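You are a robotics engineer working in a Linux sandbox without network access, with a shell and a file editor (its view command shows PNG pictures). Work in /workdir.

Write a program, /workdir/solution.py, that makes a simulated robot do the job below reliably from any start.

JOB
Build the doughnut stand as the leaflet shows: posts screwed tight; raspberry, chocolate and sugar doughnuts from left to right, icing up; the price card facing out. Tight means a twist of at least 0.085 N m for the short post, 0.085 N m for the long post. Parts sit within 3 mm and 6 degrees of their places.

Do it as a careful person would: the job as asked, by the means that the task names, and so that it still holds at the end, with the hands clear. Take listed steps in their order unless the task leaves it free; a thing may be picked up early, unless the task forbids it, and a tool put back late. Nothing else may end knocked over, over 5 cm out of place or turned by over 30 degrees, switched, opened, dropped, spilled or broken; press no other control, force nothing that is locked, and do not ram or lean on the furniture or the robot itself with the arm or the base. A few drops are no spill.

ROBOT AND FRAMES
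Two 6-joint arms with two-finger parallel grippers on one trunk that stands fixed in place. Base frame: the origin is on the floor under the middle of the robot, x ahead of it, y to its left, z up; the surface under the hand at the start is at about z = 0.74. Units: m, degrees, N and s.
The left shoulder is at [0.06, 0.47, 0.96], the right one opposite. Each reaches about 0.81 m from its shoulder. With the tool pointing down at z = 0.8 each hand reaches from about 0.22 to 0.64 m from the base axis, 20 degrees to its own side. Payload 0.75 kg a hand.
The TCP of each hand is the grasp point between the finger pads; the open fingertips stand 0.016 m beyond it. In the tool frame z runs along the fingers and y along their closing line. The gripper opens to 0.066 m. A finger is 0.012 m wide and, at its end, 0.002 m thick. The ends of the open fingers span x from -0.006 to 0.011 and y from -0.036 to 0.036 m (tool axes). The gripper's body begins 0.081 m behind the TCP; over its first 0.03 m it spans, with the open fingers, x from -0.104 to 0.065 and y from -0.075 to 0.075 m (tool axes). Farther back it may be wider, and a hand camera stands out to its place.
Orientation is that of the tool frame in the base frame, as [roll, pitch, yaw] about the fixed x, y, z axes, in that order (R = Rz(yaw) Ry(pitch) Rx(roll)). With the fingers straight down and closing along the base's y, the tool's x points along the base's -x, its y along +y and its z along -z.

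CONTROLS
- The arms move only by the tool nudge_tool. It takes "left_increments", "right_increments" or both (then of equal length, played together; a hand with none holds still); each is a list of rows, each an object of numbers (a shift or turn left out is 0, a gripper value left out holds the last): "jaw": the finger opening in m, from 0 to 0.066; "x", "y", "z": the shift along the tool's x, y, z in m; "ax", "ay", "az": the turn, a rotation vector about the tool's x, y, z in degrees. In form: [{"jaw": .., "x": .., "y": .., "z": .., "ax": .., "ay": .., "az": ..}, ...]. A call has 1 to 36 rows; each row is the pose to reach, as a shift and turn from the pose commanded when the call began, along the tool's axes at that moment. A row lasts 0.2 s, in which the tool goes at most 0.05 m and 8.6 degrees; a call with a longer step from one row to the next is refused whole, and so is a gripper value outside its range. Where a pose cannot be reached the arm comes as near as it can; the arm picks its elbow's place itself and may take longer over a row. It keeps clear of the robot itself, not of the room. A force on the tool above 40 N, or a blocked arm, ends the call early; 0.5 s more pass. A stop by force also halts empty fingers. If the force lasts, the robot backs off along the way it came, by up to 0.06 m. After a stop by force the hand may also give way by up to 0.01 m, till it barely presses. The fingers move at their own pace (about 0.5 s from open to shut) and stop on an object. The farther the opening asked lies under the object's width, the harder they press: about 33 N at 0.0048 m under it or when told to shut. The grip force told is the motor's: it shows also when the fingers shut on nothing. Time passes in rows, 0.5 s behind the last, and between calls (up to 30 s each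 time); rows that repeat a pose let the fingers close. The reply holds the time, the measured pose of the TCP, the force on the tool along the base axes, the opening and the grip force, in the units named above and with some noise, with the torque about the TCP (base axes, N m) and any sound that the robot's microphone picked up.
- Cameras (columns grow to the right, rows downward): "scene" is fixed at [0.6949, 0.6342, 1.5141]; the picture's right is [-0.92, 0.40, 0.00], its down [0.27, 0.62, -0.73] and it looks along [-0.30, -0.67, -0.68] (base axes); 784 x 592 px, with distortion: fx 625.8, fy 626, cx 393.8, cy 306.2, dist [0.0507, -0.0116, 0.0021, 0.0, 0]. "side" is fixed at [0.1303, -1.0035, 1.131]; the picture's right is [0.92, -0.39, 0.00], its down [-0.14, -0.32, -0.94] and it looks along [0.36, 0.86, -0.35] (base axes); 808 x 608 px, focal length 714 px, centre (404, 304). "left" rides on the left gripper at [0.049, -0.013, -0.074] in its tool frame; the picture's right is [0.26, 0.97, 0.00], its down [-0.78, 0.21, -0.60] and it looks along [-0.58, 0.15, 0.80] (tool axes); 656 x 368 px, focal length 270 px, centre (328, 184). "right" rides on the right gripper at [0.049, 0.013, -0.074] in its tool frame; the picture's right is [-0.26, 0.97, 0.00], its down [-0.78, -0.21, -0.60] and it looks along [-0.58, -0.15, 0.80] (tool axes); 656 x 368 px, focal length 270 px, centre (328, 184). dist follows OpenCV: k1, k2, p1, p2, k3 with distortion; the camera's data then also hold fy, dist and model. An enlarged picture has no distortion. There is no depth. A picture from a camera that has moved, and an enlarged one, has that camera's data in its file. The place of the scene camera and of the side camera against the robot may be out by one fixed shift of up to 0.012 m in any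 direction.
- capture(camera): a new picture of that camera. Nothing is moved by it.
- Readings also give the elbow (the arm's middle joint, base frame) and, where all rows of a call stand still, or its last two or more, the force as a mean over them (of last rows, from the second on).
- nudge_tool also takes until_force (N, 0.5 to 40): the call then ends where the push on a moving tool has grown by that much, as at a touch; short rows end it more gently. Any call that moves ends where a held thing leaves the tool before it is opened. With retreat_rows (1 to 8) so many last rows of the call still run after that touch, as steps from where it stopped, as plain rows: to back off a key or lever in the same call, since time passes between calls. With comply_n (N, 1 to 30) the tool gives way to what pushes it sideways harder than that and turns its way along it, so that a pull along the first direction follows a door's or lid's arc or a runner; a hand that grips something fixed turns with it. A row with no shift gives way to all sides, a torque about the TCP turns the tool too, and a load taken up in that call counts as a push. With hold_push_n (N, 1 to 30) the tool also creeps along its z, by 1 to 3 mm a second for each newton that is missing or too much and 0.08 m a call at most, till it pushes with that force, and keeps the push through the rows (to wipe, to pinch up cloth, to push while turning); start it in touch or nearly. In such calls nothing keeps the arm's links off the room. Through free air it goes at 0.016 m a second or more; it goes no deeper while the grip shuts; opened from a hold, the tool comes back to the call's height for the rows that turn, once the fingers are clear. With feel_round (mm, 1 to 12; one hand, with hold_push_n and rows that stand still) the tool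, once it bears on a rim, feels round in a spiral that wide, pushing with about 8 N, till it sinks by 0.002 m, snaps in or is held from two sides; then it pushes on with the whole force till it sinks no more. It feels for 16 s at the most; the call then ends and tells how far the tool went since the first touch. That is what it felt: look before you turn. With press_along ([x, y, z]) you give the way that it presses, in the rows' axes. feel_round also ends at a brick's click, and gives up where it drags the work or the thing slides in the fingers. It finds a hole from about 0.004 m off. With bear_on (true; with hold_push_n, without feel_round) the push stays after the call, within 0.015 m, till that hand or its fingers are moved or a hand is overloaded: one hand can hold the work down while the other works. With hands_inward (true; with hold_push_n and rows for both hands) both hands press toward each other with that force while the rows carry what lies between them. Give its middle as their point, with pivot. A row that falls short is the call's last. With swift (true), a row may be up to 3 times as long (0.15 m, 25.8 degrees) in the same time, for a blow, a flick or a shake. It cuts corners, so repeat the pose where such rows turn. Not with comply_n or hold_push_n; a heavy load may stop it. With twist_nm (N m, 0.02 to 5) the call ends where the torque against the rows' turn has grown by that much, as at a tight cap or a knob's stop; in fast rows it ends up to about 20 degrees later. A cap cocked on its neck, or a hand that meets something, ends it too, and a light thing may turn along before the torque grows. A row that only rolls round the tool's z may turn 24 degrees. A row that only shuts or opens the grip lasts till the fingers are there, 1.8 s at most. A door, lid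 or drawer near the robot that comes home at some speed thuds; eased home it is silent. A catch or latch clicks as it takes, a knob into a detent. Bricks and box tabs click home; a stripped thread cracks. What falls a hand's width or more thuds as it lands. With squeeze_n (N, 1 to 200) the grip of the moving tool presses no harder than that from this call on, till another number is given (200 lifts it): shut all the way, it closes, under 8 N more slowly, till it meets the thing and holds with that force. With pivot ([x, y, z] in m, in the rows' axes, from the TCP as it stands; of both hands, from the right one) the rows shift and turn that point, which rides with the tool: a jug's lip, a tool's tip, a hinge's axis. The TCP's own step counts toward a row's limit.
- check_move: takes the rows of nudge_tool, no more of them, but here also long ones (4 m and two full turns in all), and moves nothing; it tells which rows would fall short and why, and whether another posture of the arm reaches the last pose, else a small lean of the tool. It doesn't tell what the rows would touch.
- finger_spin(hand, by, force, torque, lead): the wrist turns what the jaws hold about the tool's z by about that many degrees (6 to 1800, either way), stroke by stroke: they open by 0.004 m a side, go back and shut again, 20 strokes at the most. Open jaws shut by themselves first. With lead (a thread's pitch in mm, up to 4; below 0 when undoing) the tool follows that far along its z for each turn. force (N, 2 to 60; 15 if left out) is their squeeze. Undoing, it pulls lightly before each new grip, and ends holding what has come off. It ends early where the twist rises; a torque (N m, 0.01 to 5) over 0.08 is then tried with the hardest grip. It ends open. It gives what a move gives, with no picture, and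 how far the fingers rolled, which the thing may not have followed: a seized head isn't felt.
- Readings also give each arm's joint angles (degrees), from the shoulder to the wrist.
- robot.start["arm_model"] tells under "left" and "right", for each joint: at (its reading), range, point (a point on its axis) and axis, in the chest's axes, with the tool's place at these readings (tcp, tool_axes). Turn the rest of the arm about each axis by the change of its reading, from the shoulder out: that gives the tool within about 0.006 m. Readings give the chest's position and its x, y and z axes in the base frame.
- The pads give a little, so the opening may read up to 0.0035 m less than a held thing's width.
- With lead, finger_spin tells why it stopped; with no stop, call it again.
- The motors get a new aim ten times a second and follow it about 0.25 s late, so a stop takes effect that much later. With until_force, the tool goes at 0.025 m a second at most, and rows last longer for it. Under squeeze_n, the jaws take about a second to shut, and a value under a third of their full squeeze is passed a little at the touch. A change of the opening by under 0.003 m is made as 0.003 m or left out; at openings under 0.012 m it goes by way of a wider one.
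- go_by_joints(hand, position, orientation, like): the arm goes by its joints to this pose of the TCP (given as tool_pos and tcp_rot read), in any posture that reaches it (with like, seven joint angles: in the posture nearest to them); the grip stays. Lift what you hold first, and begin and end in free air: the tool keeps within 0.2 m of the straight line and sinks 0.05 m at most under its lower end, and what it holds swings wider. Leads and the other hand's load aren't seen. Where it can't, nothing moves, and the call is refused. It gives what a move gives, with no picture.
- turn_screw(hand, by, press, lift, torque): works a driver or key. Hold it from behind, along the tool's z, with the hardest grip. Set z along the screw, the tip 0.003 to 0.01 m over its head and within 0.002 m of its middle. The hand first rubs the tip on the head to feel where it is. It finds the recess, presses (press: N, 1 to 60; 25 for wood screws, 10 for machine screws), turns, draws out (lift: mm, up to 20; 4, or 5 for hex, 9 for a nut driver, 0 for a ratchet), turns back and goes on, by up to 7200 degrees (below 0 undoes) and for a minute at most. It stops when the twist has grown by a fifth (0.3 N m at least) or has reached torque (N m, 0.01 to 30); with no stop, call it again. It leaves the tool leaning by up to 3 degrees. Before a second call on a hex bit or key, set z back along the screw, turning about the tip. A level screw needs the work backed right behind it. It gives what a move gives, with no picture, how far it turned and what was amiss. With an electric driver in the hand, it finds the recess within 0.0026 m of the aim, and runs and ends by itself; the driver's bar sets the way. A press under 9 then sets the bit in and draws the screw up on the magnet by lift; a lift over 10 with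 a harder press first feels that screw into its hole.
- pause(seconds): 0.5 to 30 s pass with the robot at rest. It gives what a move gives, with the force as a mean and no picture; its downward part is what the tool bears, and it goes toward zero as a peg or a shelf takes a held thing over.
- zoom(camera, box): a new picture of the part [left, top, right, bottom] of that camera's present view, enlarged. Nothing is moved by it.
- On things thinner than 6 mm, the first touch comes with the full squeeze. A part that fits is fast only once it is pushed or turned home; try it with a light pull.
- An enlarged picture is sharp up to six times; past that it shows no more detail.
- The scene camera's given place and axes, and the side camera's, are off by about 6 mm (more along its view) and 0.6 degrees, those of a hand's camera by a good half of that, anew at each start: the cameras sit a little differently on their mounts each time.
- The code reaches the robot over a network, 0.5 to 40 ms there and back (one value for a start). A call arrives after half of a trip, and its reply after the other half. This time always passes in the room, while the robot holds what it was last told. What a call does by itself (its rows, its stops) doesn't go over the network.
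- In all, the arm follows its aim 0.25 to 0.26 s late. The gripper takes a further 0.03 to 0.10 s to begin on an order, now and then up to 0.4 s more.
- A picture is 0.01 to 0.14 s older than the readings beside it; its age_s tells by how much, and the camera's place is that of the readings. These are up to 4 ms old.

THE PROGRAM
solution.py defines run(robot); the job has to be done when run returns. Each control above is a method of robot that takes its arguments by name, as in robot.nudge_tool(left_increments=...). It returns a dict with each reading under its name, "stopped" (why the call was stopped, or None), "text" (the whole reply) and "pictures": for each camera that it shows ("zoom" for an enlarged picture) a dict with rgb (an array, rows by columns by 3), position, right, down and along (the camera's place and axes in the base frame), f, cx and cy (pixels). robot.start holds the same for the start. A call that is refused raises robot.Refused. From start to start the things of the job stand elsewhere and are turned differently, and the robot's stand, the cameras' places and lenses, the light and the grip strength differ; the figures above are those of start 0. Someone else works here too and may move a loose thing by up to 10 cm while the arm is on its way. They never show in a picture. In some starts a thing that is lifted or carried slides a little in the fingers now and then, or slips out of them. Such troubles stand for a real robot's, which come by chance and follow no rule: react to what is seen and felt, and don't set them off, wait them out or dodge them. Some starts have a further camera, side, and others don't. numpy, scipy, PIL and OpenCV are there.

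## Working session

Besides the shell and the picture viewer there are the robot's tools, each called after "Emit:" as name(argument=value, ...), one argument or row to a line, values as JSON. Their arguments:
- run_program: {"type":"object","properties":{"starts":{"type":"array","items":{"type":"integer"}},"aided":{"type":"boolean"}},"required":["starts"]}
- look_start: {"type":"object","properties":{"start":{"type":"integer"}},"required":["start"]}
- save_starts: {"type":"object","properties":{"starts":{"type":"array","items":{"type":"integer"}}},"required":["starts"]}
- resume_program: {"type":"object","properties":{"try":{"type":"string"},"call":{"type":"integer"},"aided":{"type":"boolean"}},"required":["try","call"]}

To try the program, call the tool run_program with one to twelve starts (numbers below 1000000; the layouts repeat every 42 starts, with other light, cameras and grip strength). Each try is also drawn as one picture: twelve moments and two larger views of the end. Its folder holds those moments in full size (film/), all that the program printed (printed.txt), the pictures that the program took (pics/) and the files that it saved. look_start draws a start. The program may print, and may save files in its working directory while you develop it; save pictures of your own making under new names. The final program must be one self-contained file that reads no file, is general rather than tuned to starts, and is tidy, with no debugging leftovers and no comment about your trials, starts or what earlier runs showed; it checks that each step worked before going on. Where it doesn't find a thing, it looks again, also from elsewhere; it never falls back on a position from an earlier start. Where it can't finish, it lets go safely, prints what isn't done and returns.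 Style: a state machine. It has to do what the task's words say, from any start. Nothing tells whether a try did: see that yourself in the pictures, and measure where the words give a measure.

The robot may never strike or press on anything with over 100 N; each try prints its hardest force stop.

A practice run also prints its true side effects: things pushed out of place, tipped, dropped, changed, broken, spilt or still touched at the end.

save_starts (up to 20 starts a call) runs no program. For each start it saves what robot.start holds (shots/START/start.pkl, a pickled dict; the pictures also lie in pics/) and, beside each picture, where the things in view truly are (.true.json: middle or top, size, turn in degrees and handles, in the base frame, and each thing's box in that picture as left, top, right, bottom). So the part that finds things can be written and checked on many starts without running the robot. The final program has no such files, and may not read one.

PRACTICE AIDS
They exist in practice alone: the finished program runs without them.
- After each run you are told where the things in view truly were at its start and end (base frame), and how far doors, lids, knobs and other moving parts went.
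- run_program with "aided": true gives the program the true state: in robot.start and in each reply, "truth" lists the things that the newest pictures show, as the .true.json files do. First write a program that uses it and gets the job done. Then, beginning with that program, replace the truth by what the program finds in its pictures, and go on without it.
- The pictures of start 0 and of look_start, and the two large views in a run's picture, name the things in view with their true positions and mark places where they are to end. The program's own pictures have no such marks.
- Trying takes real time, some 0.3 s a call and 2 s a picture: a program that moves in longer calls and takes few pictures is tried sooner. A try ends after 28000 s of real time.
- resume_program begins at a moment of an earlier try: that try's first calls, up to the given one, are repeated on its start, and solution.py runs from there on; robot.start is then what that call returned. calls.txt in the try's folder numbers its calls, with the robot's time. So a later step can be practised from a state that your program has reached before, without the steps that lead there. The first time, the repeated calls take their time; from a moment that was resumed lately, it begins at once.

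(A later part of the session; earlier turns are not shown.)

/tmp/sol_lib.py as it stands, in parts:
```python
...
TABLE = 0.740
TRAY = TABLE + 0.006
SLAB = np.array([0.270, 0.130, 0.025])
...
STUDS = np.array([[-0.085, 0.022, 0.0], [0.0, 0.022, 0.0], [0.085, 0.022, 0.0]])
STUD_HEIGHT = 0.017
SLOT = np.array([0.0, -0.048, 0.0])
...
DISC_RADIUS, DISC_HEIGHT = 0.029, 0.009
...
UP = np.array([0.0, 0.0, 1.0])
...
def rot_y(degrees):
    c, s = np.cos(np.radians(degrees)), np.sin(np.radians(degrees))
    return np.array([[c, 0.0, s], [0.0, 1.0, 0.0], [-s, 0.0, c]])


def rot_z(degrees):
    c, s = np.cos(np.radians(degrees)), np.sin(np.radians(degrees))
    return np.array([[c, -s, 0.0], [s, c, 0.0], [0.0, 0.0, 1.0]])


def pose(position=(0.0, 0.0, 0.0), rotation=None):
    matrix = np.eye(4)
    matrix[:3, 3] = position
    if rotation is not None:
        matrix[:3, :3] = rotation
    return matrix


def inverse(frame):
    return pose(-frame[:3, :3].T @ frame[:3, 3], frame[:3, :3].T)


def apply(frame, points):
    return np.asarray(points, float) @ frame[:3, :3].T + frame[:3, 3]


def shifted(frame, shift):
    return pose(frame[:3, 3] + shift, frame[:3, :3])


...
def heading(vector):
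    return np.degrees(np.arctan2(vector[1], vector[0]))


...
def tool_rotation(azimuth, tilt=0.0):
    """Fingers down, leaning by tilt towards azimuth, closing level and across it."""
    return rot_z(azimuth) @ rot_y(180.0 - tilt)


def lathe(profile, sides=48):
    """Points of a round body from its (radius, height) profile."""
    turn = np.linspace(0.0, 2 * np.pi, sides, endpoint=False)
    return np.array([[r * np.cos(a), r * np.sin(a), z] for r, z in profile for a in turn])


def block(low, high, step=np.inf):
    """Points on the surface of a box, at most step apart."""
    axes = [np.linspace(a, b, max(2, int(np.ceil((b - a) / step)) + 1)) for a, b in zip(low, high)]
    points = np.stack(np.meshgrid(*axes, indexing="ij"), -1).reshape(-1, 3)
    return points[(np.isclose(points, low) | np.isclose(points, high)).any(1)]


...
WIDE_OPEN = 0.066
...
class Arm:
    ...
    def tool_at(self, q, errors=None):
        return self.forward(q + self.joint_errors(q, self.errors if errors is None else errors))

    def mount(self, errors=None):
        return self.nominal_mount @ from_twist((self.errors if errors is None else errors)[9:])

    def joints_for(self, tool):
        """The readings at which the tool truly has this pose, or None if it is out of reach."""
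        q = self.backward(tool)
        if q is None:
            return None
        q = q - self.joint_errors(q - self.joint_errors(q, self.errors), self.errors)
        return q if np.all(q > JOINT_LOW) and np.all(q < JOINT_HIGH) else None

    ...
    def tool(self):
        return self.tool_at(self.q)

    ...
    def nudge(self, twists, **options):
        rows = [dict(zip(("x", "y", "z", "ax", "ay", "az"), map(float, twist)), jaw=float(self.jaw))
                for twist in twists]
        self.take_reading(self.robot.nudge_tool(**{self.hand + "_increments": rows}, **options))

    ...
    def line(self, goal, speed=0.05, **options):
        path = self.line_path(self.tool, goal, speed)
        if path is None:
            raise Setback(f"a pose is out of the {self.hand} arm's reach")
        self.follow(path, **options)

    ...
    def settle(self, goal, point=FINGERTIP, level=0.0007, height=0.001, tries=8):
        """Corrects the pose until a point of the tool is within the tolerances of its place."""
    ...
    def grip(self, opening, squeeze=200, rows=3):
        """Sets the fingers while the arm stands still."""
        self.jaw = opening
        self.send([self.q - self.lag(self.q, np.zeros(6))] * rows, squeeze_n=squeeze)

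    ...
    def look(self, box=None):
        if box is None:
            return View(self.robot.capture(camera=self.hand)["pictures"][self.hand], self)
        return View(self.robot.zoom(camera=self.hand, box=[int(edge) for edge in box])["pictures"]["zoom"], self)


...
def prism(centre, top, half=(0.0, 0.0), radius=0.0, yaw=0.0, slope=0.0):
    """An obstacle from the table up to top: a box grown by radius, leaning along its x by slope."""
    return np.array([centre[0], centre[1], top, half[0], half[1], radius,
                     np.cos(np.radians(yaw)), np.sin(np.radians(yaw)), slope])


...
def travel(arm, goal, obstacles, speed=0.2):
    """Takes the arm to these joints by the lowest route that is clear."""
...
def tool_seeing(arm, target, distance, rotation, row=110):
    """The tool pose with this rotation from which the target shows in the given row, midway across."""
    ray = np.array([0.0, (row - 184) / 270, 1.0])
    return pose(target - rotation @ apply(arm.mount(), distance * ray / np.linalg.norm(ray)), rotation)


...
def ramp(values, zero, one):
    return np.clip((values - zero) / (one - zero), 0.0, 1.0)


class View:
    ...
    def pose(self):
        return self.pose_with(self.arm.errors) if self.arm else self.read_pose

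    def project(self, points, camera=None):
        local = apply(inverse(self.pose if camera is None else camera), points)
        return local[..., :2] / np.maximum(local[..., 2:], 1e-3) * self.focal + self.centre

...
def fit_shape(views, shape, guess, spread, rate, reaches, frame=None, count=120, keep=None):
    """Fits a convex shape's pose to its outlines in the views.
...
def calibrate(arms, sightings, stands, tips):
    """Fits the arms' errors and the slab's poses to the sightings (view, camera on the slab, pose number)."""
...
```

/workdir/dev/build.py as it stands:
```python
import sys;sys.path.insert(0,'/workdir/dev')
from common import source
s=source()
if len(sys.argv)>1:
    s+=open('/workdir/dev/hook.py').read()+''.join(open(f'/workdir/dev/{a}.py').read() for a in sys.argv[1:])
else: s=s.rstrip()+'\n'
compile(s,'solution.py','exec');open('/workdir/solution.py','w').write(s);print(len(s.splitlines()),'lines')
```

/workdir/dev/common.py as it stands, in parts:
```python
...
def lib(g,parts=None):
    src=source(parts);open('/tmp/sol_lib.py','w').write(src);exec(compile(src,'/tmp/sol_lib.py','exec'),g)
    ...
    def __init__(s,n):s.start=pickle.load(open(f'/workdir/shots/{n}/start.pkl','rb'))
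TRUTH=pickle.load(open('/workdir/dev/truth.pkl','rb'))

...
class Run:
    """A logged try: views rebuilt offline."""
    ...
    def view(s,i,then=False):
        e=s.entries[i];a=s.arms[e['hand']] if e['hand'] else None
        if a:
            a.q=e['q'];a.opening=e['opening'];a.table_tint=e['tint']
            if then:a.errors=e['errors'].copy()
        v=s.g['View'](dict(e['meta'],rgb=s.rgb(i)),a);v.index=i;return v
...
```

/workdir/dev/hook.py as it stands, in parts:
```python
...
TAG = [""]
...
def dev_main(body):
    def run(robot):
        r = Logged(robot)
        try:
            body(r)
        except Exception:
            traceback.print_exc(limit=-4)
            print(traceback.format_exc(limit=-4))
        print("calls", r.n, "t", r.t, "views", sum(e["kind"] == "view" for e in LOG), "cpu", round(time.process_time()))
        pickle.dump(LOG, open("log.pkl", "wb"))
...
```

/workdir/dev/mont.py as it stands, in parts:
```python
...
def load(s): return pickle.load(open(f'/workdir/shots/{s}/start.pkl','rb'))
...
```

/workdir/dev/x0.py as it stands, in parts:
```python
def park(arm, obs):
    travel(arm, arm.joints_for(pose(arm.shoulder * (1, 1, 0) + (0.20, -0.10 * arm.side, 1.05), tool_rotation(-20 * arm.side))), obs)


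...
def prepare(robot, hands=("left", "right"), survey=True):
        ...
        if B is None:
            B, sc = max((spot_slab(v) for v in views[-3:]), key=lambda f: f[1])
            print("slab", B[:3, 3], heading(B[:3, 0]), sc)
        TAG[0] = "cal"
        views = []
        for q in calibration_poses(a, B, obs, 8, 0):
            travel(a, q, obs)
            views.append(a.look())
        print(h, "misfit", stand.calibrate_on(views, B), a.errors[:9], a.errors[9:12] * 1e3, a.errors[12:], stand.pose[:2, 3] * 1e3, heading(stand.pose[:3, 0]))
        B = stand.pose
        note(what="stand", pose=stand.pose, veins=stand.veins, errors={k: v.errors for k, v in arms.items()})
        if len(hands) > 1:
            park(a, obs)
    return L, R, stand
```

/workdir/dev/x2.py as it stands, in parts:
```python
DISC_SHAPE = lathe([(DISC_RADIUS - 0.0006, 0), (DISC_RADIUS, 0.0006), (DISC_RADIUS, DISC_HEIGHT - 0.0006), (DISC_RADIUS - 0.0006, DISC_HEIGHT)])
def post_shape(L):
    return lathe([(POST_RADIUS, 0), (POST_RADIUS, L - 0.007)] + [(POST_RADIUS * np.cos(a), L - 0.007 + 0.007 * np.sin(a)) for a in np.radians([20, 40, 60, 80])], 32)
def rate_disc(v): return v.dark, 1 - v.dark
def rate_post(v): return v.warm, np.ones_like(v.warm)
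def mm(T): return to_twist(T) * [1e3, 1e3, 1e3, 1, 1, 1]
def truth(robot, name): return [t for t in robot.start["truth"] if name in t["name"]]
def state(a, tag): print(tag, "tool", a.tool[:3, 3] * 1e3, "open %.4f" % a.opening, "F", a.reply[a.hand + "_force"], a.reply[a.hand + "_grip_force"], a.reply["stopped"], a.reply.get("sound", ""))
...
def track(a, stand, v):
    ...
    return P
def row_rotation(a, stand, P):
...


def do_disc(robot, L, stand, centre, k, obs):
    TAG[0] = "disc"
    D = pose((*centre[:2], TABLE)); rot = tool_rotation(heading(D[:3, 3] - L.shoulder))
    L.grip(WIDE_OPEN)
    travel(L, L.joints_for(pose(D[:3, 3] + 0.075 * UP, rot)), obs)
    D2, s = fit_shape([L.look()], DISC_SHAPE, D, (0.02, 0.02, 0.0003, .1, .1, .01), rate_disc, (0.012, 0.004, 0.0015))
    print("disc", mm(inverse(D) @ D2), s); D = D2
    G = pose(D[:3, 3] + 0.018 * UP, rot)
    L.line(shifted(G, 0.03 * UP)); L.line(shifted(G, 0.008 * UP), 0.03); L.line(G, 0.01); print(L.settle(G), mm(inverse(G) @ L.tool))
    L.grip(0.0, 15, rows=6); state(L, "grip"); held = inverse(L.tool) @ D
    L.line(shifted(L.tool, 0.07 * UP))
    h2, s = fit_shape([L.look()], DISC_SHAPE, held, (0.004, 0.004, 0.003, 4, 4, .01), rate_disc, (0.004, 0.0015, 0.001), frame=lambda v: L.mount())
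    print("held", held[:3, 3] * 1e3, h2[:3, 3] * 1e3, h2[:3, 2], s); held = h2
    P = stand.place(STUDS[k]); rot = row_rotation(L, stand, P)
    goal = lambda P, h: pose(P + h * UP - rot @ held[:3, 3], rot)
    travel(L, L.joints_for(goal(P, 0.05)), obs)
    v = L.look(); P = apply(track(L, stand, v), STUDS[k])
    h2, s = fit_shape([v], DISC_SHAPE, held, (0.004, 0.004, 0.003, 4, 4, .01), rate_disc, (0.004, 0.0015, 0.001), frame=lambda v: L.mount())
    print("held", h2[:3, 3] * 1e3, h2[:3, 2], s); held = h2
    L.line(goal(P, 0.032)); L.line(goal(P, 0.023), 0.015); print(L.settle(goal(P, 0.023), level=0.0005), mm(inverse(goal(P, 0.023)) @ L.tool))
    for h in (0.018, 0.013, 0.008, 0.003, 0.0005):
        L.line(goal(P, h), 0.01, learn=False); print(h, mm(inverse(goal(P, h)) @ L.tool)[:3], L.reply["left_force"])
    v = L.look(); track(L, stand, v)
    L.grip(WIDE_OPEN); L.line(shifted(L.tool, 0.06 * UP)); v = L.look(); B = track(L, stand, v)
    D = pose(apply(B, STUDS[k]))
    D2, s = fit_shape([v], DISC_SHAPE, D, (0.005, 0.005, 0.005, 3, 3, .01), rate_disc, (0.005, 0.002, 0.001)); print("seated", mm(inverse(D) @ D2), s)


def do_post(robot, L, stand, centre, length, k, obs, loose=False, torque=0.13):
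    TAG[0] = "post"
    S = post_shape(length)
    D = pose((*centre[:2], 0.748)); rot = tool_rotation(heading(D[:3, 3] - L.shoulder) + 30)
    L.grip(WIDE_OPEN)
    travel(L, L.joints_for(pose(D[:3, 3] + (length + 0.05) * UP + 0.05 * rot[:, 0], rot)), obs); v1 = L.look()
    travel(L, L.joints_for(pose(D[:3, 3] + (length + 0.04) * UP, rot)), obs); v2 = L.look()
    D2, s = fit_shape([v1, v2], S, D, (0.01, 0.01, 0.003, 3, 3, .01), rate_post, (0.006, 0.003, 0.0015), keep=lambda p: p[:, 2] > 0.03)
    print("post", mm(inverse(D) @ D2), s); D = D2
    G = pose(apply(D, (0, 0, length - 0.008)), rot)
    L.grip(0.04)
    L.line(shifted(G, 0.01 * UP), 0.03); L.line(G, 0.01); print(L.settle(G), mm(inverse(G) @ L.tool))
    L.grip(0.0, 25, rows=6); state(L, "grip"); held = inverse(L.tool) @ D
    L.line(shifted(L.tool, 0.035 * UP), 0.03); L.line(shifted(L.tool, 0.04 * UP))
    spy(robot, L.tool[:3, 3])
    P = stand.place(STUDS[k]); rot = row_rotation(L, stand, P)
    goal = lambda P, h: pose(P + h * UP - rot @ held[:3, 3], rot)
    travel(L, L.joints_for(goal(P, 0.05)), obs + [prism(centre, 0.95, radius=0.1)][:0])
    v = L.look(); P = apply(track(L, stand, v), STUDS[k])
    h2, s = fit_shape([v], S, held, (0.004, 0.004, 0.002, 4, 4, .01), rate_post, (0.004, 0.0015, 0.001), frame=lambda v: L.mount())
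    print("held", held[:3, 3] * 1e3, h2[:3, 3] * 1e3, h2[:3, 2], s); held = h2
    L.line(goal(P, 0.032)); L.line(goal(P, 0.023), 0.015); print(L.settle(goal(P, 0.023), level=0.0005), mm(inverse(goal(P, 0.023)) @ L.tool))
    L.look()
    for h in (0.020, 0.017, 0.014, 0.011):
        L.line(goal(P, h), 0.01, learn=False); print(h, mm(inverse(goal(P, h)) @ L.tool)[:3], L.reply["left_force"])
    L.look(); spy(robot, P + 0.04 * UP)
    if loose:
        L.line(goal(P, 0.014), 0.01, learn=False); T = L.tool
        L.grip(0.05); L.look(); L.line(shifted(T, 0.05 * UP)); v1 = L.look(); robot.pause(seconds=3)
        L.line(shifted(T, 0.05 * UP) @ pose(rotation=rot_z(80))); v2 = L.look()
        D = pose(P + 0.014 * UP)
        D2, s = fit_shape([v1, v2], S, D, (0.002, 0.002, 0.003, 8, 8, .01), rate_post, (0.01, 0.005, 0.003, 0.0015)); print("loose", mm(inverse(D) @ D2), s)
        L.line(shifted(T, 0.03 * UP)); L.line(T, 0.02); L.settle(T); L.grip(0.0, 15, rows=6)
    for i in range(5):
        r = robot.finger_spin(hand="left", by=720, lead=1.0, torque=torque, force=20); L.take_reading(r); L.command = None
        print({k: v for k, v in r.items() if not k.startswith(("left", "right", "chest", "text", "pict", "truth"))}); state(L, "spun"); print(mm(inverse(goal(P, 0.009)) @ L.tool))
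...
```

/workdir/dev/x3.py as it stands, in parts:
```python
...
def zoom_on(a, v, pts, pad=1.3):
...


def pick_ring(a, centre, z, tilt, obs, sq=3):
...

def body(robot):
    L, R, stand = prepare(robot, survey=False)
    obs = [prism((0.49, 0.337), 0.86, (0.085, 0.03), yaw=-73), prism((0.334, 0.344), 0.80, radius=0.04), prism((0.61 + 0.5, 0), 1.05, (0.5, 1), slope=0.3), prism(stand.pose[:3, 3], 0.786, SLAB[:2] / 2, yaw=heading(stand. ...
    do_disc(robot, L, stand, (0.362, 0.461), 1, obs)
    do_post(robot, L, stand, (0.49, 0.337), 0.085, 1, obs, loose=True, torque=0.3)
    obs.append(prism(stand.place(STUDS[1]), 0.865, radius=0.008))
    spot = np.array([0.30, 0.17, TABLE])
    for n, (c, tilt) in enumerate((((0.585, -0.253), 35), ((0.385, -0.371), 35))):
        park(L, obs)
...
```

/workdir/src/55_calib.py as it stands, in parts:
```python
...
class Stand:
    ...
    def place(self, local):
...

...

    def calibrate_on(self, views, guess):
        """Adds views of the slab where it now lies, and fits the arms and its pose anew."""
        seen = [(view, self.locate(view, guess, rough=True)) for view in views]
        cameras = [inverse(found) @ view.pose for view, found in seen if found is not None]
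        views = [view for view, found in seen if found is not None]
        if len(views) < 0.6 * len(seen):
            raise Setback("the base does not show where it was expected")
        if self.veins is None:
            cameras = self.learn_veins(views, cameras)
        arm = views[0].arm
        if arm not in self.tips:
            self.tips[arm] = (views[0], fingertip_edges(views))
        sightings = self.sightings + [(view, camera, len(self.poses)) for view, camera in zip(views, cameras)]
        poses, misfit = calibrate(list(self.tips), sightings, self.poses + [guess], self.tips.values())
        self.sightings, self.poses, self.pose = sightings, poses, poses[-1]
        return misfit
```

```bash
cd /workdir/dev && cat > t5.py <<'E'
from common import *
lib(globals());exec(open('x2.py').read())
V=[]
for run,idx in(('010',(18,19,20)),('009',(10,11,12))):
  r=Run(run,globals())
  for i in idx:V.append(r.view(i))
def lens(v,h):
    c=v.project(apply(h,[0,0,.0045]),v.arm.mount());x,y=np.round(c).astype(int);w=v.smooth[y-14:y+15,x-14:x+15,1]
    m=np.maximum(w-(np.median(w)+.6*(w.max()-np.median(w))),0);yy,xx=np.mgrid[-14:15,-14:15]
    return (np.array([(m*xx).sum(),(m*yy).sum()])/m.sum()+[x,y]-c)*np.linalg.norm(h[:3,3]-v.arm.mount()[:3,3])/v.focal*1e3
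def rd(v):return 1-np.maximum(np.maximum(v.table,v.tray),ramp(v.light,.8,1.1)),1-v.dark
for R,c in((.029,.001),(.029,.0015),(.029,.002),(.029,.0025)):
  S=lathe([(R,.009-c),(R-c,.009)]);print(R,c)
  for v in V:
    z=.018 if v.opening<.06 else .075
    h,s=fit_shape([v],S,pose((0,0,z),rot_y(180)),(.004,.004,.003,3,3,.01),rd,(.005,.002,.001),frame=lambda v:v.arm.mount())
    print('  ',h[:3,3]*1e3,h[:2,2],round(s,2),lens(v,h),'z',round((v.arm.tool_at(v.q)@h)[2,3],4))
E
python3 t5.py
```

```text
0.029 0.001
   [-1.1   2.64 73.65] [0.01 0.01] 1.0 [-4.1   2.54] z 0.7396
   [ 0.15 -0.05 17.62] [0. 0.] 1.0 [-0.02 -0.18] z 0.8094
   [ 0.28 -0.03 17.4 ] [-0.    0.01] 0.87 [-0.05 -0.25] z 0.8175
   [-1.57  3.23 76.46] [-0. -0.] 1.0 [-4.07  2.53] z 0.7382
   [ 0.25 -0.05 19.3 ] [0.01 0.  ] 1.0 [ 0.03 -0.22] z 0.8077
   [ 0.24  0.   19.27] [0. 0.] 1.0 [-0.08 -0.24] z 0.8153
0.029 0.0015
   [-1.1   2.65 73.16] [0.01 0.01] 1.0 [-4.11  2.34] z 0.7401
   [ 0.15 -0.04 17.13] [0. 0.] 1.0 [-0.03 -0.45] z 0.8099
   [ 0.27 -0.02 16.9 ] [-0.    0.01] 0.87 [-0.06 -0.53] z 0.818
   [-1.58  3.23 75.98] [ 0. -0.] 1.0 [-4.07  2.33] z 0.7387
   [ 0.24 -0.05 18.81] [0.01 0.  ] 1.0 [ 0.03 -0.49] z 0.8082
   [ 0.24  0.01 18.78] [0. 0.] 1.0 [-0.09 -0.5 ] z 0.8158
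0.029 0.002
   [-1.1   2.65 72.67] [0.01 0.01] 1.0 [-4.11  2.14] z 0.7405
   [ 0.14 -0.04 16.65] [0. 0.] 1.0 [-0.04 -0.72] z 0.8103
   [ 0.26 -0.02 16.41] [-0.    0.01] 0.87 [-0.07 -0.79] z 0.8185
   [-1.56  3.23 75.45] [-0. -0.] 1.0 [-4.06  2.13] z 0.7392
   [ 0.26 -0.04 18.28] [0.01 0.  ] 1.0 [ 0.01 -0.75] z 0.8088
   [ 0.23  0.01 18.28] [0. 0.] 1.0 [-0.1  -0.77] z 0.8162
0.029 0.0025
   [-1.09  2.66 72.14] [0.01 0.01] 1.0 [-4.12  1.94] z 0.7411
   [ 0.15 -0.04 16.14] [0. 0.] 1.0 [-0.04 -0.98] z 0.8108
   [ 0.26 -0.02 15.93] [-0.    0.01] 0.87 [-0.07 -1.06] z 0.819
   [-1.58  3.24 75.01] [ 0. -0.] 1.0 [-4.07  1.94] z 0.7397
   [ 0.23 -0.04 17.84] [0.01 0.  ] 1.0 [ 0.01 -1.01] z 0.8092
   [ 0.23  0.02 17.79] [0. 0.] 1.0 [-0.11 -1.03] z 0.8167
```

```bash
cd /workdir && python3 - <<'E'
import pickle
T=pickle.load(open('dev/truth.pkl','rb'))
for t in T[4]:print(t['name'][:14],t['centre'],t['yaw'],end='; ')
s=open('dev/x2.py').read()
s=s.replace("DISC_SHAPE = lathe([(DISC_RADIUS - 0.0006, 0), (DISC_RADIUS, 0.0006), (DISC_RADIUS, DISC_HEIGHT - 0.0006), (DISC_RADIUS - 0.0006, DISC_HEIGHT)])","DISC_SHAPE = lathe([(DISC_RADIUS, DISC_HEIGHT - 0.0008), (DISC_RADIUS - 0.0008, DISC_HEIGHT)])")
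s=s.replace("def rate_disc(v): return v.dark, 1 - v.dark","def rate_disc(v): return 1 - np.maximum(np.maximum(v.table, v.tray), ramp(v.light, .8, 1.1)), 1 - v.dark\ndef rate_card(v): return v.dark, 1 - v.dark")
s=s.replace("""    for h in (0.018, 0.013, 0.008, 0.003, 0.0005):
""","""    if test: probe(robot, L, goal(P, STUD_HEIGHT))
    for h in (0.018, 0.013, 0.008, 0.003, 0.0005):
""").replace("def do_disc(robot, L, stand, centre, k, obs):","""def probe(robot, L, E, offs=((0.8, 0), (0, 1.2), (-1.6, 0), (0, -2), (2.5, 0), (0, 3)), feel=(2.5, 1.5), depth=7):
    for off in offs:
        G = E @ pose((off[0] * 1e-3, off[1] * 1e-3, 0)); L.line(shifted(G, 0.008 * UP), 0.02); L.line(shifted(G, 0.002 * UP), 0.01); L.settle(shifted(G, 0.002 * UP), level=0.0005); out = []
        for h in np.linspace(0, depth * 1e-3, 5):
            L.line(shifted(G, -h * UP), 0.01, learn=False); out.append(mm(inverse(E) @ L.tool)[:3])
        print("probe", off, " ".join("(%.1f %.1f|%.1f)" % tuple(o) for o in out), L.reply["left_force"])
        L.line(shifted(L.tool, (E[2, 3] - L.tool[2, 3] + 0.005) * UP), 0.02, learn=False)
    G = E @ pose((feel[0] * 1e-3, feel[1] * 1e-3, 0)); L.settle(shifted(G, 0.002 * UP)); t = robot.t
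    L.nudge([np.zeros(6)] * 5, hold_push_n=4, feel_round=4); L.command = None
    print("feel", mm(inverse(E) @ L.tool)[:3], robot.t - t, {k: v for k, v in L.reply.items() if not k.startswith(("left", "right", "chest", "text", "pict", "truth"))}); L.look()
    L.line(shifted(L.tool, (E[2, 3] - L.tool[2, 3] + 0.005) * UP), 0.02, learn=False); L.settle(shifted(E, 0.002 * UP), level=0.0005)


def do_disc(robot, L, stand, centre, k, obs, test=False):""").replace("L.grip(0.0, 15, rows=6); state(L, \"grip\")","L.grip(0.0, 200, rows=6); state(L, \"grip\")")
s=s.replace("loose=False, torque=0.13):","loose=False, torque=0.13, test=False):").replace("""    for h in (0.020, 0.017, 0.014, 0.011):""","""    if test: probe(robot, L, goal(P, STUD_HEIGHT), depth=6)
    for h in (0.017, 0.014, 0.012):""").replace("L.grip(0.0, 25, rows=6)","L.grip(0.0, 200, rows=6)").replace("L.line(goal(P, 0.014), 0.01, learn=False); T = L.tool","L.line(L.tool, 0.01, learn=False); T = L.tool")
open('dev/x2.py','w').write(s)
s=open('dev/x3.py').read()
s=s[:s.index('def body')]+'''def do_card(robot, L, stand, centre, yaw, obs, test=False):
    TAG[0] = "card"
    C = pose((*centre, 0.752), rot_z(yaw)); S = block((-0.03, -0.0015, 0), (0.03, 0.0015, 0.046)); views = []
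    for az, tilt in ((yaw + 90, 20), (yaw + 40, 10), (yaw, 0)):
        q = L.joints_for(tool_seeing(L, C[:3, 3] + 0.03 * UP, 0.17, tool_rotation(az, tilt)))
        if q is not None:
            travel(L, q, obs); views.append(L.look()); zoom_on(L, views[-1], apply(C, S), 2)
    C2, s = fit_shape(views, S, C, (0.01, 0.01, 0.002, 4, 1, 5), rate_card, (0.008, 0.004, 0.002, 0.001), keep=lambda p: p[:, 2] > 0.012); print("card", mm(inverse(C) @ C2), s); C = C2
    rot = tool_rotation(heading(C[:3, 0])); G = pose(apply(C, (0, 0, 0.046)), rot) @ pose((-0.0015, 0, 0))
    L.grip(0.025); L.line(shifted(G, 0.03 * UP)); L.line(G, 0.02); L.settle(G); L.grip(0.0, 200, rows=6); state(L, "card"); held = inverse(L.tool) @ C
    L.line(shifted(L.tool, 0.02 * UP), 0.02); L.line(shifted(L.tool, 0.04 * UP)); v = L.look(); zoom_on(L, v, apply(L.tool @ held, S))
    h2, s = fit_shape([v], S, held, (0.003, 0.001, 0.002, 1, 4, 1), rate_card, (0.003, 0.002, 0.001), frame=lambda v: L.mount()); print("held", mm(held), mm(inverse(held) @ h2), s)
    held[1, 3] = 0
    rot = tool_rotation(heading(stand.pose[:3, 0])); P = stand.place(SLOT)
    goal = lambda P, h: pose(P + h * UP - rot @ held[:3, 3], rot)
    travel(L, L.joints_for(goal(P, 0.035)), obs); v = L.look(); B = track(L, stand, v); P = apply(B, SLOT); rot = tool_rotation(heading(B[:3, 0])); zoom_on(L, v, apply(L.tool @ held, S))
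    L.line(goal(P, 0.02), 0.02); L.line(goal(P, 0.012), 0.01); L.settle(goal(P, 0.012), level=0.0005)
    if test: probe(robot, L, goal(P, 0.010), ((0, 0), (0, 1), (0, -1.5), (0, 2), (1, 0), (-1.5, 0), (2.2, 0), (-3, 0)), (1.5, 2))
    for h in (0.008, 0.005, 0.002, -0.001, -0.004):
        L.line(goal(P, h), 0.01, learn=False); print(h, mm(inverse(goal(P, h)) @ L.tool)[:3], L.reply["left_force"])
    L.line(L.tool, learn=False); L.grip(0.02); L.line(shifted(L.tool, 0.05 * UP)); L.look()


def do_ring(robot, L, R, stand, c, z, tilt, spot, k, n, obs, length=0.085):
    park(L, obs)
    TAG[0] = "ring"
    held = pick_ring(R, c, z, tilt, obs)
    rot = tool_rotation(heading(spot - R.shoulder), tilt); G = pose(spot - rot @ held[:3, 3], rot)
    travel(R, R.joints_for(shifted(G, 0.04 * UP)), obs); R.look(); R.line(shifted(G, 0.008 * UP), 0.03); R.line(shifted(G, 0.001 * UP), 0.01); print(mm(inverse(G) @ R.tool)); state(R, "down")
    R.grip(WIDE_OPEN, 3, rows=3); state(R, "open"); R.load = None; R.line(shifted(R.tool, -0.06 * rot[:, 2])); R.look(); park(R, obs)
    held = pick_ring(L, spot, TABLE, 0, obs)
    P = stand.place(STUDS[k]); rot = row_rotation(L, stand, P)
    goal = lambda P, h: pose(P + h * UP - rot @ held[:3, 3], rot)
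    travel(L, L.joints_for(goal(P, length + 0.03)), obs); v = L.look(); P = apply(track(L, stand, v), STUDS[k])
    L.line(goal(P, length + 0.013), 0.02); L.settle(goal(P, length + 0.013)); L.look()
    for h in np.linspace(length, 0.010 + 0.021 * n, 5):
        L.line(goal(P, h), 0.025, learn=False); print(h, mm(inverse(goal(P, h)) @ L.tool)[:3], L.reply["left_force"], L.opening)
    L.look(); L.grip(WIDE_OPEN, 3); L.load = None; L.line(goal(P, length + 0.035)); L.look()


'''
open('dev/x3.py','w').write(s)
s=open('src/55_calib.py').read()
s=s.replace("def calibrate_on(self, views, guess):","def calibrate_on(self, views, guess, moved=True):").replace("""        sightings = self.sightings + [(view, camera, len(self.poses)) for view, camera in zip(views, cameras)]
        poses, misfit = calibrate(list(self.tips), sightings, self.poses + [guess], self.tips.values())""","""        poses = self.poses + [guess] * moved
        sightings = self.sightings + [(view, camera, len(poses) - 1) for view, camera in zip(views, cameras)]
        poses, misfit = calibrate(list(self.tips), sightings, poses, self.tips.values())""")
open('src/55_calib.py','w').write(s)
s=open('dev/x0.py').read().replace("stand.calibrate_on(views, B)","stand.calibrate_on(views, B, h == 'left')")
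open('dev/x0.py','w').write(s)
E
cat > dev/x5.py <<'E'
def body(robot):
    L, R, stand = prepare(robot, survey=False)
    obs = [prism((0.49, 0.337), 0.86, (0.085, 0.03), yaw=-73), prism((0.334, 0.344), 0.80, radius=0.04), prism((0.61 + 0.5, 0), 1.05, (0.5, 1), slope=0.3), prism(stand.pose[:3, 3], 0.786, SLAB[:2] / 2, yaw=heading(stand.pose[:3, 0]))]
    do_disc(robot, L, stand, (0.362, 0.461), 1, obs, test=True)
    do_post(robot, L, stand, (0.49, 0.337), 0.085, 1, obs, loose=True, torque=0.3, test=True)
    obs.append(prism(stand.place(STUDS[1]), 0.865, radius=0.008))
    spot = np.array([0.30, 0.17, TABLE])
    for n, c in enumerate(((0.38, -0.286), (0.385, -0.371))):
        do_ring(robot, L, R, stand, c, TRAY, 42, spot, 1, n, obs)


run = dev_main(body)
E
python3 dev/build.py x0 x2 x3 x5
```

```text
marble stand b [0.398, 0.118, 0.762] -8.0; price card [0.398, 0.327, 0.775] -99.0; slate disc [0.337, 0.52, 0.744] 61.0; mini raspberry [0.407, -0.163, 0.756] 100.0; mini raspberry [0.574, -0.134, 0.756] 167.0; mini raspberry [0.346, -0.304, 0.756] -8.0; slate disc [0.496, 0.269, 0.744] 90.0; mini chocolate [0.323, -0.178, 0.756] -59.0; mini chocolate [0.476, -0.065, 0.756] 8.0; mini chocolate [0.505, -0.233, 0.756] 75.0; mini chocolate [0.392, -0.08, 0.756] 142.0; slate disc [0.445, 0.595, 0.744] 3.0; mini sugar dou [0.421, -0.247, 0.756] -151.0; mini sugar dou [0.52, -0.43, 0.75] -168.0; mini sugar dou [0.491, -0.149, 0.756] -17.0; short post [0.665, 0.334, 0.79] -124.0; 1116 lines
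```

Emit:
run_program(
  starts=[21],
)

```text
start 21: the program ran to its end; ended at 114 s after 51 calls; force stops 0; side effects: none; picture: runs/012_start21/film.png
truly, at the start (base frame, m): marble stand base middle [0.414, 0.036, 0.762], turned 47.0 degrees; price card middle [0.334, 0.344, 0.775], turned -95.0 degrees; slate disc middle [0.362, 0.461, 0.744], turned -149.0 degrees; mini raspberry doughnut middle [0.38, -0.286, 0.756], turned 94.0 degrees; mini raspberry doughnut middle [0.585, -0.253, 0.756], turned 114.0 degrees; mini raspberry doughnut middle [0.3, -0.419, 0.756], turned -170.0 degrees; slate disc middle [0.62, 0.248, 0.744], turned -28.0 degrees; mini chocolate doughnut middle [0.279, -0.269, 0.756], turned 67.0 degrees; mini chocolate doughnut middle [0.459, -0.195, 0.756], turned 2.0 degrees; mini chocolate doughnut middle [0.47, -0.365, 0.756], turned 69.0 degrees; mini chocolate doughnut middle [0.374, -0.201, 0.756], turned 136.0 degrees; slate disc middle [0.614, 0.134, 0.744], turned -12.0 degrees; mini sugar doughnut middle [0.385, -0.371, 0.756], turned -157.0 degrees; mini sugar doughnut middle [0.667, -0.386, 0.75], turned 16.0 degrees; mini sugar doughnut middle [0.465, -0.28, 0.756], turned -23.0 degrees; short post middle [0.49, 0.337, 0.79], turned -73.0 degrees
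truly, at the end (base frame, m): marble stand base middle [0.414, 0.036, 0.762], turned 47.0 degrees; price card middle [0.334, 0.344, 0.775], turned -95.0 degrees; slate disc middle [0.361, 0.461, 0.744], turned -143.0 degrees; mini raspberry doughnut middle [0.38, -0.286, 0.756], turned 94.0 degrees; mini raspberry doughnut middle [0.585, -0.253, 0.756], turned 114.0 degrees; mini raspberry doughnut middle [0.3, -0.419, 0.756], turned -170.0 degrees; slate disc middle [0.62, 0.248, 0.744], turned -28.0 degrees; mini chocolate doughnut middle [0.279, -0.269, 0.756], turned 67.0 degrees; mini chocolate doughnut middle [0.459, -0.195, 0.756], turned 2.0 degrees; mini chocolate doughnut middle [0.47, -0.365, 0.756], turned 69.0 degrees; mini chocolate doughnut middle [0.374, -0.201, 0.756], turned 136.0 degrees; slate disc middle [0.614, 0.134, 0.744], turned -12.0 degrees; mini sugar doughnut middle [0.385, -0.371, 0.756], turned -157.0 degrees; mini sugar doughnut middle [0.667, -0.386, 0.75], turned 16.0 degrees; mini sugar doughnut middle [0.465, -0.28, 0.756], turned -23.0 degrees; short post middle [0.49, 0.337, 0.79], turned -73.0 degrees
slab [0.4  0.03 0.77] 45.0 1.3868574
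left misfit 0.5072981914006658 [ 0.2   0.01  0.23 -1.52  0.3   1.77 -0.01 -0.05  0.03] [-0.97 -3.23  7.15] [0.21 0.07 0.02] [415.47  38.89] 47.71477329062201
right misfit 0.6721020311429616 [ 0.32  0.07 -0.12 -1.03  0.92 -1.05 -0.02  0.01 -0.08] [-0.2  -1.71 -0.21] [ 0.23 -0.04 -0.05] [410.92  35.19] 47.10995909176296
disc [-1.27 -0.52 -0.6  -0.02  0.02  0.  ] 1.0
True [ 0.45  0.12  0.23 -0.24  0.15  0.15]
grip tool [360.77 460.12 757.32] open 0.0570 F [0.5, -0.6, 1.1] 29.4 None 
Traceback (most recent call last):
  File "solution.py", line 980, in do_disc
    L.line(shifted(L.tool, 0.07 * UP))
    ~~~~~~^^^^^^^^^^^^^^^^^^^^^^^^^^^^
  File "solution.py", line 301, in line
    self.follow(path, **options)
    ~~~~~~~~~~~^^^^^^^^^^^^^^^^^
  File "solution.py", line 283, in follow
    self.send(commands + commands[-1:] * rest)
    ~~~~~~~~~^^^^^^^^^^^^^^^^^^^^^^^^^^^^^^^^^
  File "solution.py", line 271, in send
    raise Setback(f"the {self.hand} arm was stopped: {self.reply['stopped']}")
<run_path>.Setback: the left arm was stopped: stopped in row 7 (left hand): the held thing left the tool; the commanded pose is now the measured one
Traceback (most recent call last):
  File "solution.py", line 980, in do_disc
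    L.line(shifted(L.tool, 0.07 * UP))
    ~~~~~~^^^^^^^^^^^^^^^^^^^^^^^^^^^^
  File "solution.py", line 301, in line
    self.follow(path, **options)
    ~~~~~~~~~~~^^^^^^^^^^^^^^^^^
  File "solution.py", line 283, in follow
    self.send(commands + commands[-1:] * rest)
    ~~~~~~~~~^^^^^^^^^^^^^^^^^^^^^^^^^^^^^^^^^
  File "solution.py", line 271, in send
    raise Setback(f"the {self.hand} arm was stopped: {self.reply['stopped']}")
<run_path>.Setback: the left arm was stopped: stopped in row 7 (left hand): the held thing left the tool; the commanded pose is now the measured one

calls 51 t 114.1 views 19 cpu 15
```

```bash
cd /workdir && head -48 runs/012_start21/printed.txt | cut -c1-220
```

```text
slab [0.4  0.03 0.77] 45.0 1.3868574
left misfit 0.5072981914006658 [ 0.2   0.01  0.23 -1.52  0.3   1.77 -0.01 -0.05  0.03] [-0.97 -3.23  7.15] [0.21 0.07 0.02] [415.47  38.89] 47.71477329062201
right misfit 0.6721020311429616 [ 0.32  0.07 -0.12 -1.03  0.92 -1.05 -0.02  0.01 -0.08] [-0.2  -1.71 -0.21] [ 0.23 -0.04 -0.05] [410.92  35.19] 47.10995909176296
disc [-1.27 -0.52 -0.6  -0.02  0.02  0.  ] 1.0
True [ 0.45  0.12  0.23 -0.24  0.15  0.15]
grip tool [360.77 460.12 757.32] open 0.0570 F [0.5, -0.6, 1.1] 29.4 None 
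Traceback (most recent call last):
  File "solution.py", line 980, in do_disc
    L.line(shifted(L.tool, 0.07 * UP))
    ~~~~~~^^^^^^^^^^^^^^^^^^^^^^^^^^^^
  File "solution.py", line 301, in line
    self.follow(path, **options)
    ~~~~~~~~~~~^^^^^^^^^^^^^^^^^
  File "solution.py", line 283, in follow
    self.send(commands + commands[-1:] * rest)
    ~~~~~~~~~^^^^^^^^^^^^^^^^^^^^^^^^^^^^^^^^^
  File "solution.py", line 271, in send
    raise Setback(f"the {self.hand} arm was stopped: {self.reply['stopped']}")
<run_path>.Setback: the left arm was stopped: stopped in row 7 (left hand): the held thing left the tool; the commanded pose is now the measured one
Traceback (most recent call last):
  File "solution.py", line 980, in do_disc
    L.line(shifted(L.tool, 0.07 * UP))
    ~~~~~~^^^^^^^^^^^^^^^^^^^^^^^^^^^^
  File "solution.py", line 301, in line
    self.follow(path, **options)
    ~~~~~~~~~~~^^^^^^^^^^^^^^^^^
  File "solution.py", line 283, in follow
    self.send(commands + commands[-1:] * rest)
    ~~~~~~~~~^^^^^^^^^^^^^^^^^^^^^^^^^^^^^^^^^
  File "solution.py", line 271, in send
    raise Setback(f"the {self.hand} arm was stopped: {self.reply['stopped']}")
<run_path>.Setback: the left arm was stopped: stopped in row 7 (left hand): the held thing left the tool; the commanded pose is now the measured one

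calls 51 t 114.1 views 19 cpu 15
```

```bash
cd /workdir && sed -i '/traceback.print_exc/d; s/format_exc(limit=-4)/format_exc(limit=-3)/' dev/hook.py && cd dev && python3 - <<'E'
from common import *
lib(globals())
r=Run('012',globals())
for c in r.calls[-4:]:
    p=c['reply'];print(c['name'],{k:v for k,v in c['kw'].items() if 'incr' not in k},[ (round(x['z'],4),x['jaw']) for x in c['kw'].get('left_increments',[])],{k:v for k,v in p.items() if not k.startswith(('right','chest','text'))})
E
ls ../runs/012_start21/film
```

```text
nudge_tool {} [(0.0003, 0.066), (0.0021, 0.066), (0.0039, 0.066), (0.0057, 0.066), (0.0074, 0.066)] {'stopped': None, 't': 109.6, 'left_tool_pos': [0.3625, 0.4632, 0.7577], 'left_tcp_rot': [-179.3, 0.4, 178.9], 'left_force': [-1.0, -0.1, 1.6], 'left_torque': [0.02, 0.07, 0.03], 'left_opening': 0.066, 'left_grip_force': 0.0, 'left_joint angles': [0.8, 20.1, 0.0, 131.6, 1.6, 28.0, -1.8], 'left_elbow': [0.2188, 0.468, 1.2212], "left joints allow a turn about the tool's z of": [170.0, -170.0]}
nudge_tool {} [(-0.0031, 0.066)] {'stopped': None, 't': 110.3, 'left_tool_pos': [0.3624, 0.4622, 0.7575], 'left_tcp_rot': [-179.6, 0.4, 178.5], 'left_force': [-1.4, -0.2, -1.1], 'left_torque': [0.0, 0.0, 0.03], 'left_opening': 0.066, 'left_grip_force': 0.1, 'left_joint angles': [1.2, 20.1, 0.0, 131.6, 1.0, 28.1, -1.2], 'left_elbow': [0.219, 0.467, 1.221], "left joints allow a turn about the tool's z of": [170.0, -170.0]}
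nudge_tool {'squeeze_n': 200} [(0.0002, 0.0), (0.0002, 0.0), (0.0002, 0.0), (0.0002, 0.0), (0.0002, 0.0), (0.0002, 0.0)] {'stopped': None, 't': 112.1, 'left_tool_pos': [0.3629, 0.4617, 0.7577], 'left_tcp_rot': [-179.4, 0.4, 178.5], 'left_force': [0.5, -0.6, 1.1], 'left_mean force': [-0.2, -0.44, 0.25], 'left_torque': [0.01, 0.05, -0.02], 'left_opening': 0.057, 'left_grip_force': 29.4, 'left_joint angles': [1.2, 20.1, 0.0, 131.5, 1.2, 28.0, -1.3], 'left_elbow': [0.219, 0.467, 1.221], "left joints allow a turn about the tool's z of": [170.0, -170.0]}
nudge_tool {} [(-0.0133, 0.0), (-0.0244, 0.0), (-0.0345, 0.0), (-0.0445, 0.0), (-0.0546, 0.0), (-0.0646, 0.0), (-0.0747, 0.0)] {'stopped': 'stopped in row 7 (left hand): the held thing left the tool; the commanded pose is now the measured one', 't': 114.1, 'left_tool_pos': [0.3619, 0.4611, 0.8275], 'left_tcp_rot': [-179.3, 0.3, 178.4], 'left_force': [-1.1, -0.8, -1.7], 'left_torque': [0.04, -0.03, 0.01], 'left_opening': 0.0, 'left_grip_force': 22.8, 'left_joint angles': [1.2, 7.8, 0.0, 129.9, 1.1, 42.1, -1.3], 'left_elbow': [0.16, 0.468, 1.2488], "left joints allow a turn about the tool's z of": [170.0, -170.0], 'stopped in row 7 (left hand)': 'the held thing left the tool; the commanded pose is now the measured one'}
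00_0s.png
01_8s.png
02_20s.png
03_28s.png
04_39s.png
05_55s.png
06_69s.png
07_81s.png
08_87s.png
09_102s.png
10_114s.png
11_114s.png
```

```bash
cd /workdir && cat > dev/x6.py <<'E'
def body(robot):
    L, R, stand = prepare(robot, ("left",), survey=False)
    obs = [prism((0.49, 0.337), 0.86, (0.085, 0.03), yaw=-73), prism((0.334, 0.344), 0.80, radius=0.04), prism((0.61 + 0.5, 0), 1.05, (0.5, 1), slope=0.3), prism(stand.pose[:3, 3], 0.786, SLAB[:2] / 2, yaw=heading(stand.pose[:3, 0]))]
    D = pose((0.362, 0.461, TABLE)); rot = tool_rotation(heading(D[:3, 3] - L.shoulder))
    for sq in (200, 15, 200, 200, 15, 8, 200, 25):
        L.grip(WIDE_OPEN)
        travel(L, L.joints_for(pose(D[:3, 3] + 0.075 * UP, rot)), obs)
        D, s = fit_shape([L.look()], DISC_SHAPE, pose((*D[:2, 3], TABLE)), (0.02, 0.02, 0.0003, .1, .1, .01), rate_disc, (0.012, 0.004, 0.0015))
        G = pose(D[:3, 3] + 0.018 * UP, rot)
        L.line(shifted(G, 0.03 * UP)); L.line(shifted(G, 0.008 * UP), 0.03); L.line(G, 0.01); L.settle(G)
        L.grip(0.0, sq, rows=6); held = inverse(L.tool) @ D; o = L.opening
        try:
            L.line(shifted(L.tool, 0.07 * UP))
        except Setback as e:
            print(sq, o, "lost"); continue
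        h2, s = fit_shape([L.look()], DISC_SHAPE, held, (0.004, 0.004, 0.003, 4, 4, .01), rate_disc, (0.004, 0.0015, 0.001), frame=lambda v: L.mount())
        print(sq, o, L.opening, "held", held[:3, 3] * 1e3, h2[:3, 3] * 1e3, h2[:3, 2], s)
        L.line(shifted(G, 0.01 * UP)); L.line(G, 0.01)
    L.grip(WIDE_OPEN); L.line(shifted(G, 0.05 * UP))
    do_disc(robot, L, stand, D[:2, 3], 1, obs, test=True)
    do_post(robot, L, stand, (0.49, 0.337), 0.085, 1, obs, loose=True, torque=0.3, test=True)


run = dev_main(body)
E
sed -i 's/L.grip(0.0, 200, rows=6); state(L, "grip"); held = inverse(L.tool) @ D$/L.grip(0.0, 20, rows=6); state(L, "grip"); held = inverse(L.tool) @ D/' dev/x2.py; python3 dev/build.py x0 x2 x3 x6
```

```text
1127 lines
```

Emit:
run_program(
  starts=[21],
)

```text
start 21: the program ran to its end; ended at 477 s after 353 calls; force stops 0; side effects: none; picture: runs/013_start21/film.png
truly, at the start (base frame, m): marble stand base middle [0.414, 0.036, 0.762], turned 47.0 degrees; price card middle [0.334, 0.344, 0.775], turned -95.0 degrees; slate disc middle [0.362, 0.461, 0.744], turned -149.0 degrees; mini raspberry doughnut middle [0.38, -0.286, 0.756], turned 94.0 degrees; mini raspberry doughnut middle [0.585, -0.253, 0.756], turned 114.0 degrees; mini raspberry doughnut middle [0.3, -0.419, 0.756], turned -170.0 degrees; slate disc middle [0.62, 0.248, 0.744], turned -28.0 degrees; mini chocolate doughnut middle [0.279, -0.269, 0.756], turned 67.0 degrees; mini chocolate doughnut middle [0.459, -0.195, 0.756], turned 2.0 degrees; mini chocolate doughnut middle [0.47, -0.365, 0.756], turned 69.0 degrees; mini chocolate doughnut middle [0.374, -0.201, 0.756], turned 136.0 degrees; slate disc middle [0.614, 0.134, 0.744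], turned -12.0 degrees; mini sugar doughnut middle [0.385, -0.371, 0.756], turned -157.0 degrees; mini sugar doughnut middle [0.667, -0.386, 0.75], turned 16.0 degrees; mini sugar doughnut middle [0.465, -0.28, 0.756], turned -23.0 degrees; short post middle [0.49, 0.337, 0.79], turned -73.0 degrees
truly, at the end (base frame, m): marble stand base middle [0.414, 0.036, 0.762], turned 47.0 degrees; price card middle [0.334, 0.344, 0.775], turned -95.0 degrees; slate disc middle [0.398, 0.051, 0.772], turned 91.0 degrees; mini raspberry doughnut middle [0.38, -0.286, 0.756], turned 94.0 degrees; mini raspberry doughnut middle [0.585, -0.253, 0.756], turned 114.0 degrees; mini raspberry doughnut middle [0.3, -0.419, 0.756], turned -170.0 degrees; slate disc middle [0.62, 0.248, 0.744], turned -28.0 degrees; mini chocolate doughnut middle [0.279, -0.269, 0.756], turned 67.0 degrees; mini chocolate doughnut middle [0.459, -0.195, 0.756], turned 2.0 degrees; mini chocolate doughnut middle [0.47, -0.365, 0.756], turned 69.0 degrees; mini chocolate doughnut middle [0.374, -0.201, 0.756], turned 136.0 degrees; slate disc middle [0.614, 0.134, 0.744], turned -12.0 degrees; mini sugar doughnut middle [0.385, -0.371, 0.756], turned -157.0 degrees; mini sugar doughnut middle [0.667, -0.386, 0.75], turned 16.0 degrees; mini sugar doughnut middle [0.465, -0.28, 0.756], turned -23.0 degrees; short post middle [0.388, 0.059, 0.819], turned -59.0 degrees
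-1.2 -0.3|1.0) (-1.6 0.5|1.8) (-1.0 -0.1|5.6) (-1.7 -1.3|8.9) [-0.7, 0.3, -0.3]
probe (0, -2) (-0.8 -0.4|-0.7) (0.0 -1.8|1.8) (-0.5 -1.2|3.1) (-1.0 -1.6|4.3) (-0.5 -0.6|6.8) [0.7, -2.0, 1.9]
probe (2.5, 0) (1.9 0.1|-0.1) (2.6 -0.3|1.0) (2.7 0.7|1.2) (2.6 1.1|1.2) (2.1 2.1|1.2) [-3.8, 3.1, 7.7]
probe (0, 3) (-0.4 3.6|0.6) (-0.5 3.4|1.2) (-0.5 3.7|1.1) (-0.6 4.0|1.3) (-0.5 4.2|1.3) [0.8, -0.5, 12.3]
feel [-0.23 -0.24  2.57] 18.200000000000045 {'stopped': None, 't': 274.6, 'the left tool went since the first touch': [-0.0065, 0.0037, -0.0015]}
0.018 [-0.33  0.08 -0.36] [-3.4, 3.6, -0.3]
0.013 [-0.77 -0.14 -0.46] [-1.8, 2.3, 1.6]
0.008 [-0.99 -1.27  1.47] [-1.9, 1.9, 0.6]
0.003 [-0.48 -0.92  1.59] [-0.4, -2.9, 0.8]
0.0005 [-0.73 -0.97  0.89] [1.4, -2.1, -1.5]
track 91 [-0.11  0.05 -0.2   0.   -0.   -0.04]
track 132 [-0.05 -0.06  0.13  0.   -0.   -0.04]
seated [0.54 0.37 0.06 0.53 0.12 0.  ] 0.9083333333333333
post [ 1.35  4.09  0.99  0.37 -0.46  0.  ] 0.9459459459459459
True [-0.22 -0.2  -0.2  -0.02  0.17 -0.1 ]
grip tool [489.89 340.26 825.99] open 0.0128 F [-2.3, 1.1, 0.7] 16.6 None 
track 33 [-0.13 -0.05 -0.03  0.    0.    0.05]
held [-2.26  0.48 76.98] [-1.97 -0.02 73.89] [ 0.06 -0.   -1.  ] 1.0
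True [ 0.11 -0.09  0.62 -0.05 -0.05  0.03]
probe (0.8, 0) (0.7 1.8|-3.7) (0.8 1.3|-3.1) (1.2 1.9|-2.9) (1.6 1.4|-1.6) (2.0 2.0|-0.5) [0.0, 1.6, 13.0]
probe (0, 1.2) (0.1 1.3|0.0) (-0.3 1.3|0.1) (-0.5 1.3|3.5) (0.2 0.6|4.5) (0.2 0.3|7.2) [-3.1, 3.7, 1.7]
probe (-1.6, 0) (-1.2 -0.2|-0.2) (-1.3 0.0|-0.1) (-0.8 0.4|2.4) (-1.8 -0.6|5.3) (-0.9 -0.3|5.6) [2.0, -1.1, -0.3]
probe (0, -2) (0.3 -2.6|-0.5) (-0.0 -1.7|-0.3) (0.0 -2.2|-0.2) (0.3 -1.7|0.4) (0.2 -1.7|5.6) [1.0, -1.7, 0.6]
probe (2.5, 0) (3.4 -0.2|-0.1) (3.3 0.1|0.0) (3.1 0.7|0.0) (3.1 1.7|0.1) (3.2 1.6|0.2) [1.2, 1.6, 10.2]
probe (0, 3) (-0.3 3.6|-1.8) (0.1 2.9|-0.0) (0.1 3.0|-0.1) (0.0 3.1|0.1) (-0.6 4.8|0.6) [1.6, -1.6, 10.9]
feel [-6.65  0.79  3.66] 14.099999999999966 {'stopped': None, 't': 403.9, 'the left tool went since the first touch': [-0.0071, -0.0062, -0.003]}
0.017 [ 0.16 -1.05  1.35] [3.7, -3.6, -0.4]
0.014 [ 0.55  0.19 -0.54] [-2.0, 2.2, 0.9]
0.012 [ 0.    0.56 -1.19] [-1.1, 0.8, 0.9]
loose [ 7.7   6.94 -3.66  0.03  0.07 -0.  ] 0.8416666666666667
{'stopped': 'the grip shut on nothing', 't': 472.3, 'fingers rolled': 223.0, 'strokes': 2}
spun tool [402.73  55.56 852.01] open 0.0000 F [1.7, -2.4, -0.2] 4.0 the grip shut on nothing 
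[ 1.91  1.23 -1.15  0.05  0.56 83.52]
calls 353 t 476.6 views 46 cpu 14
```

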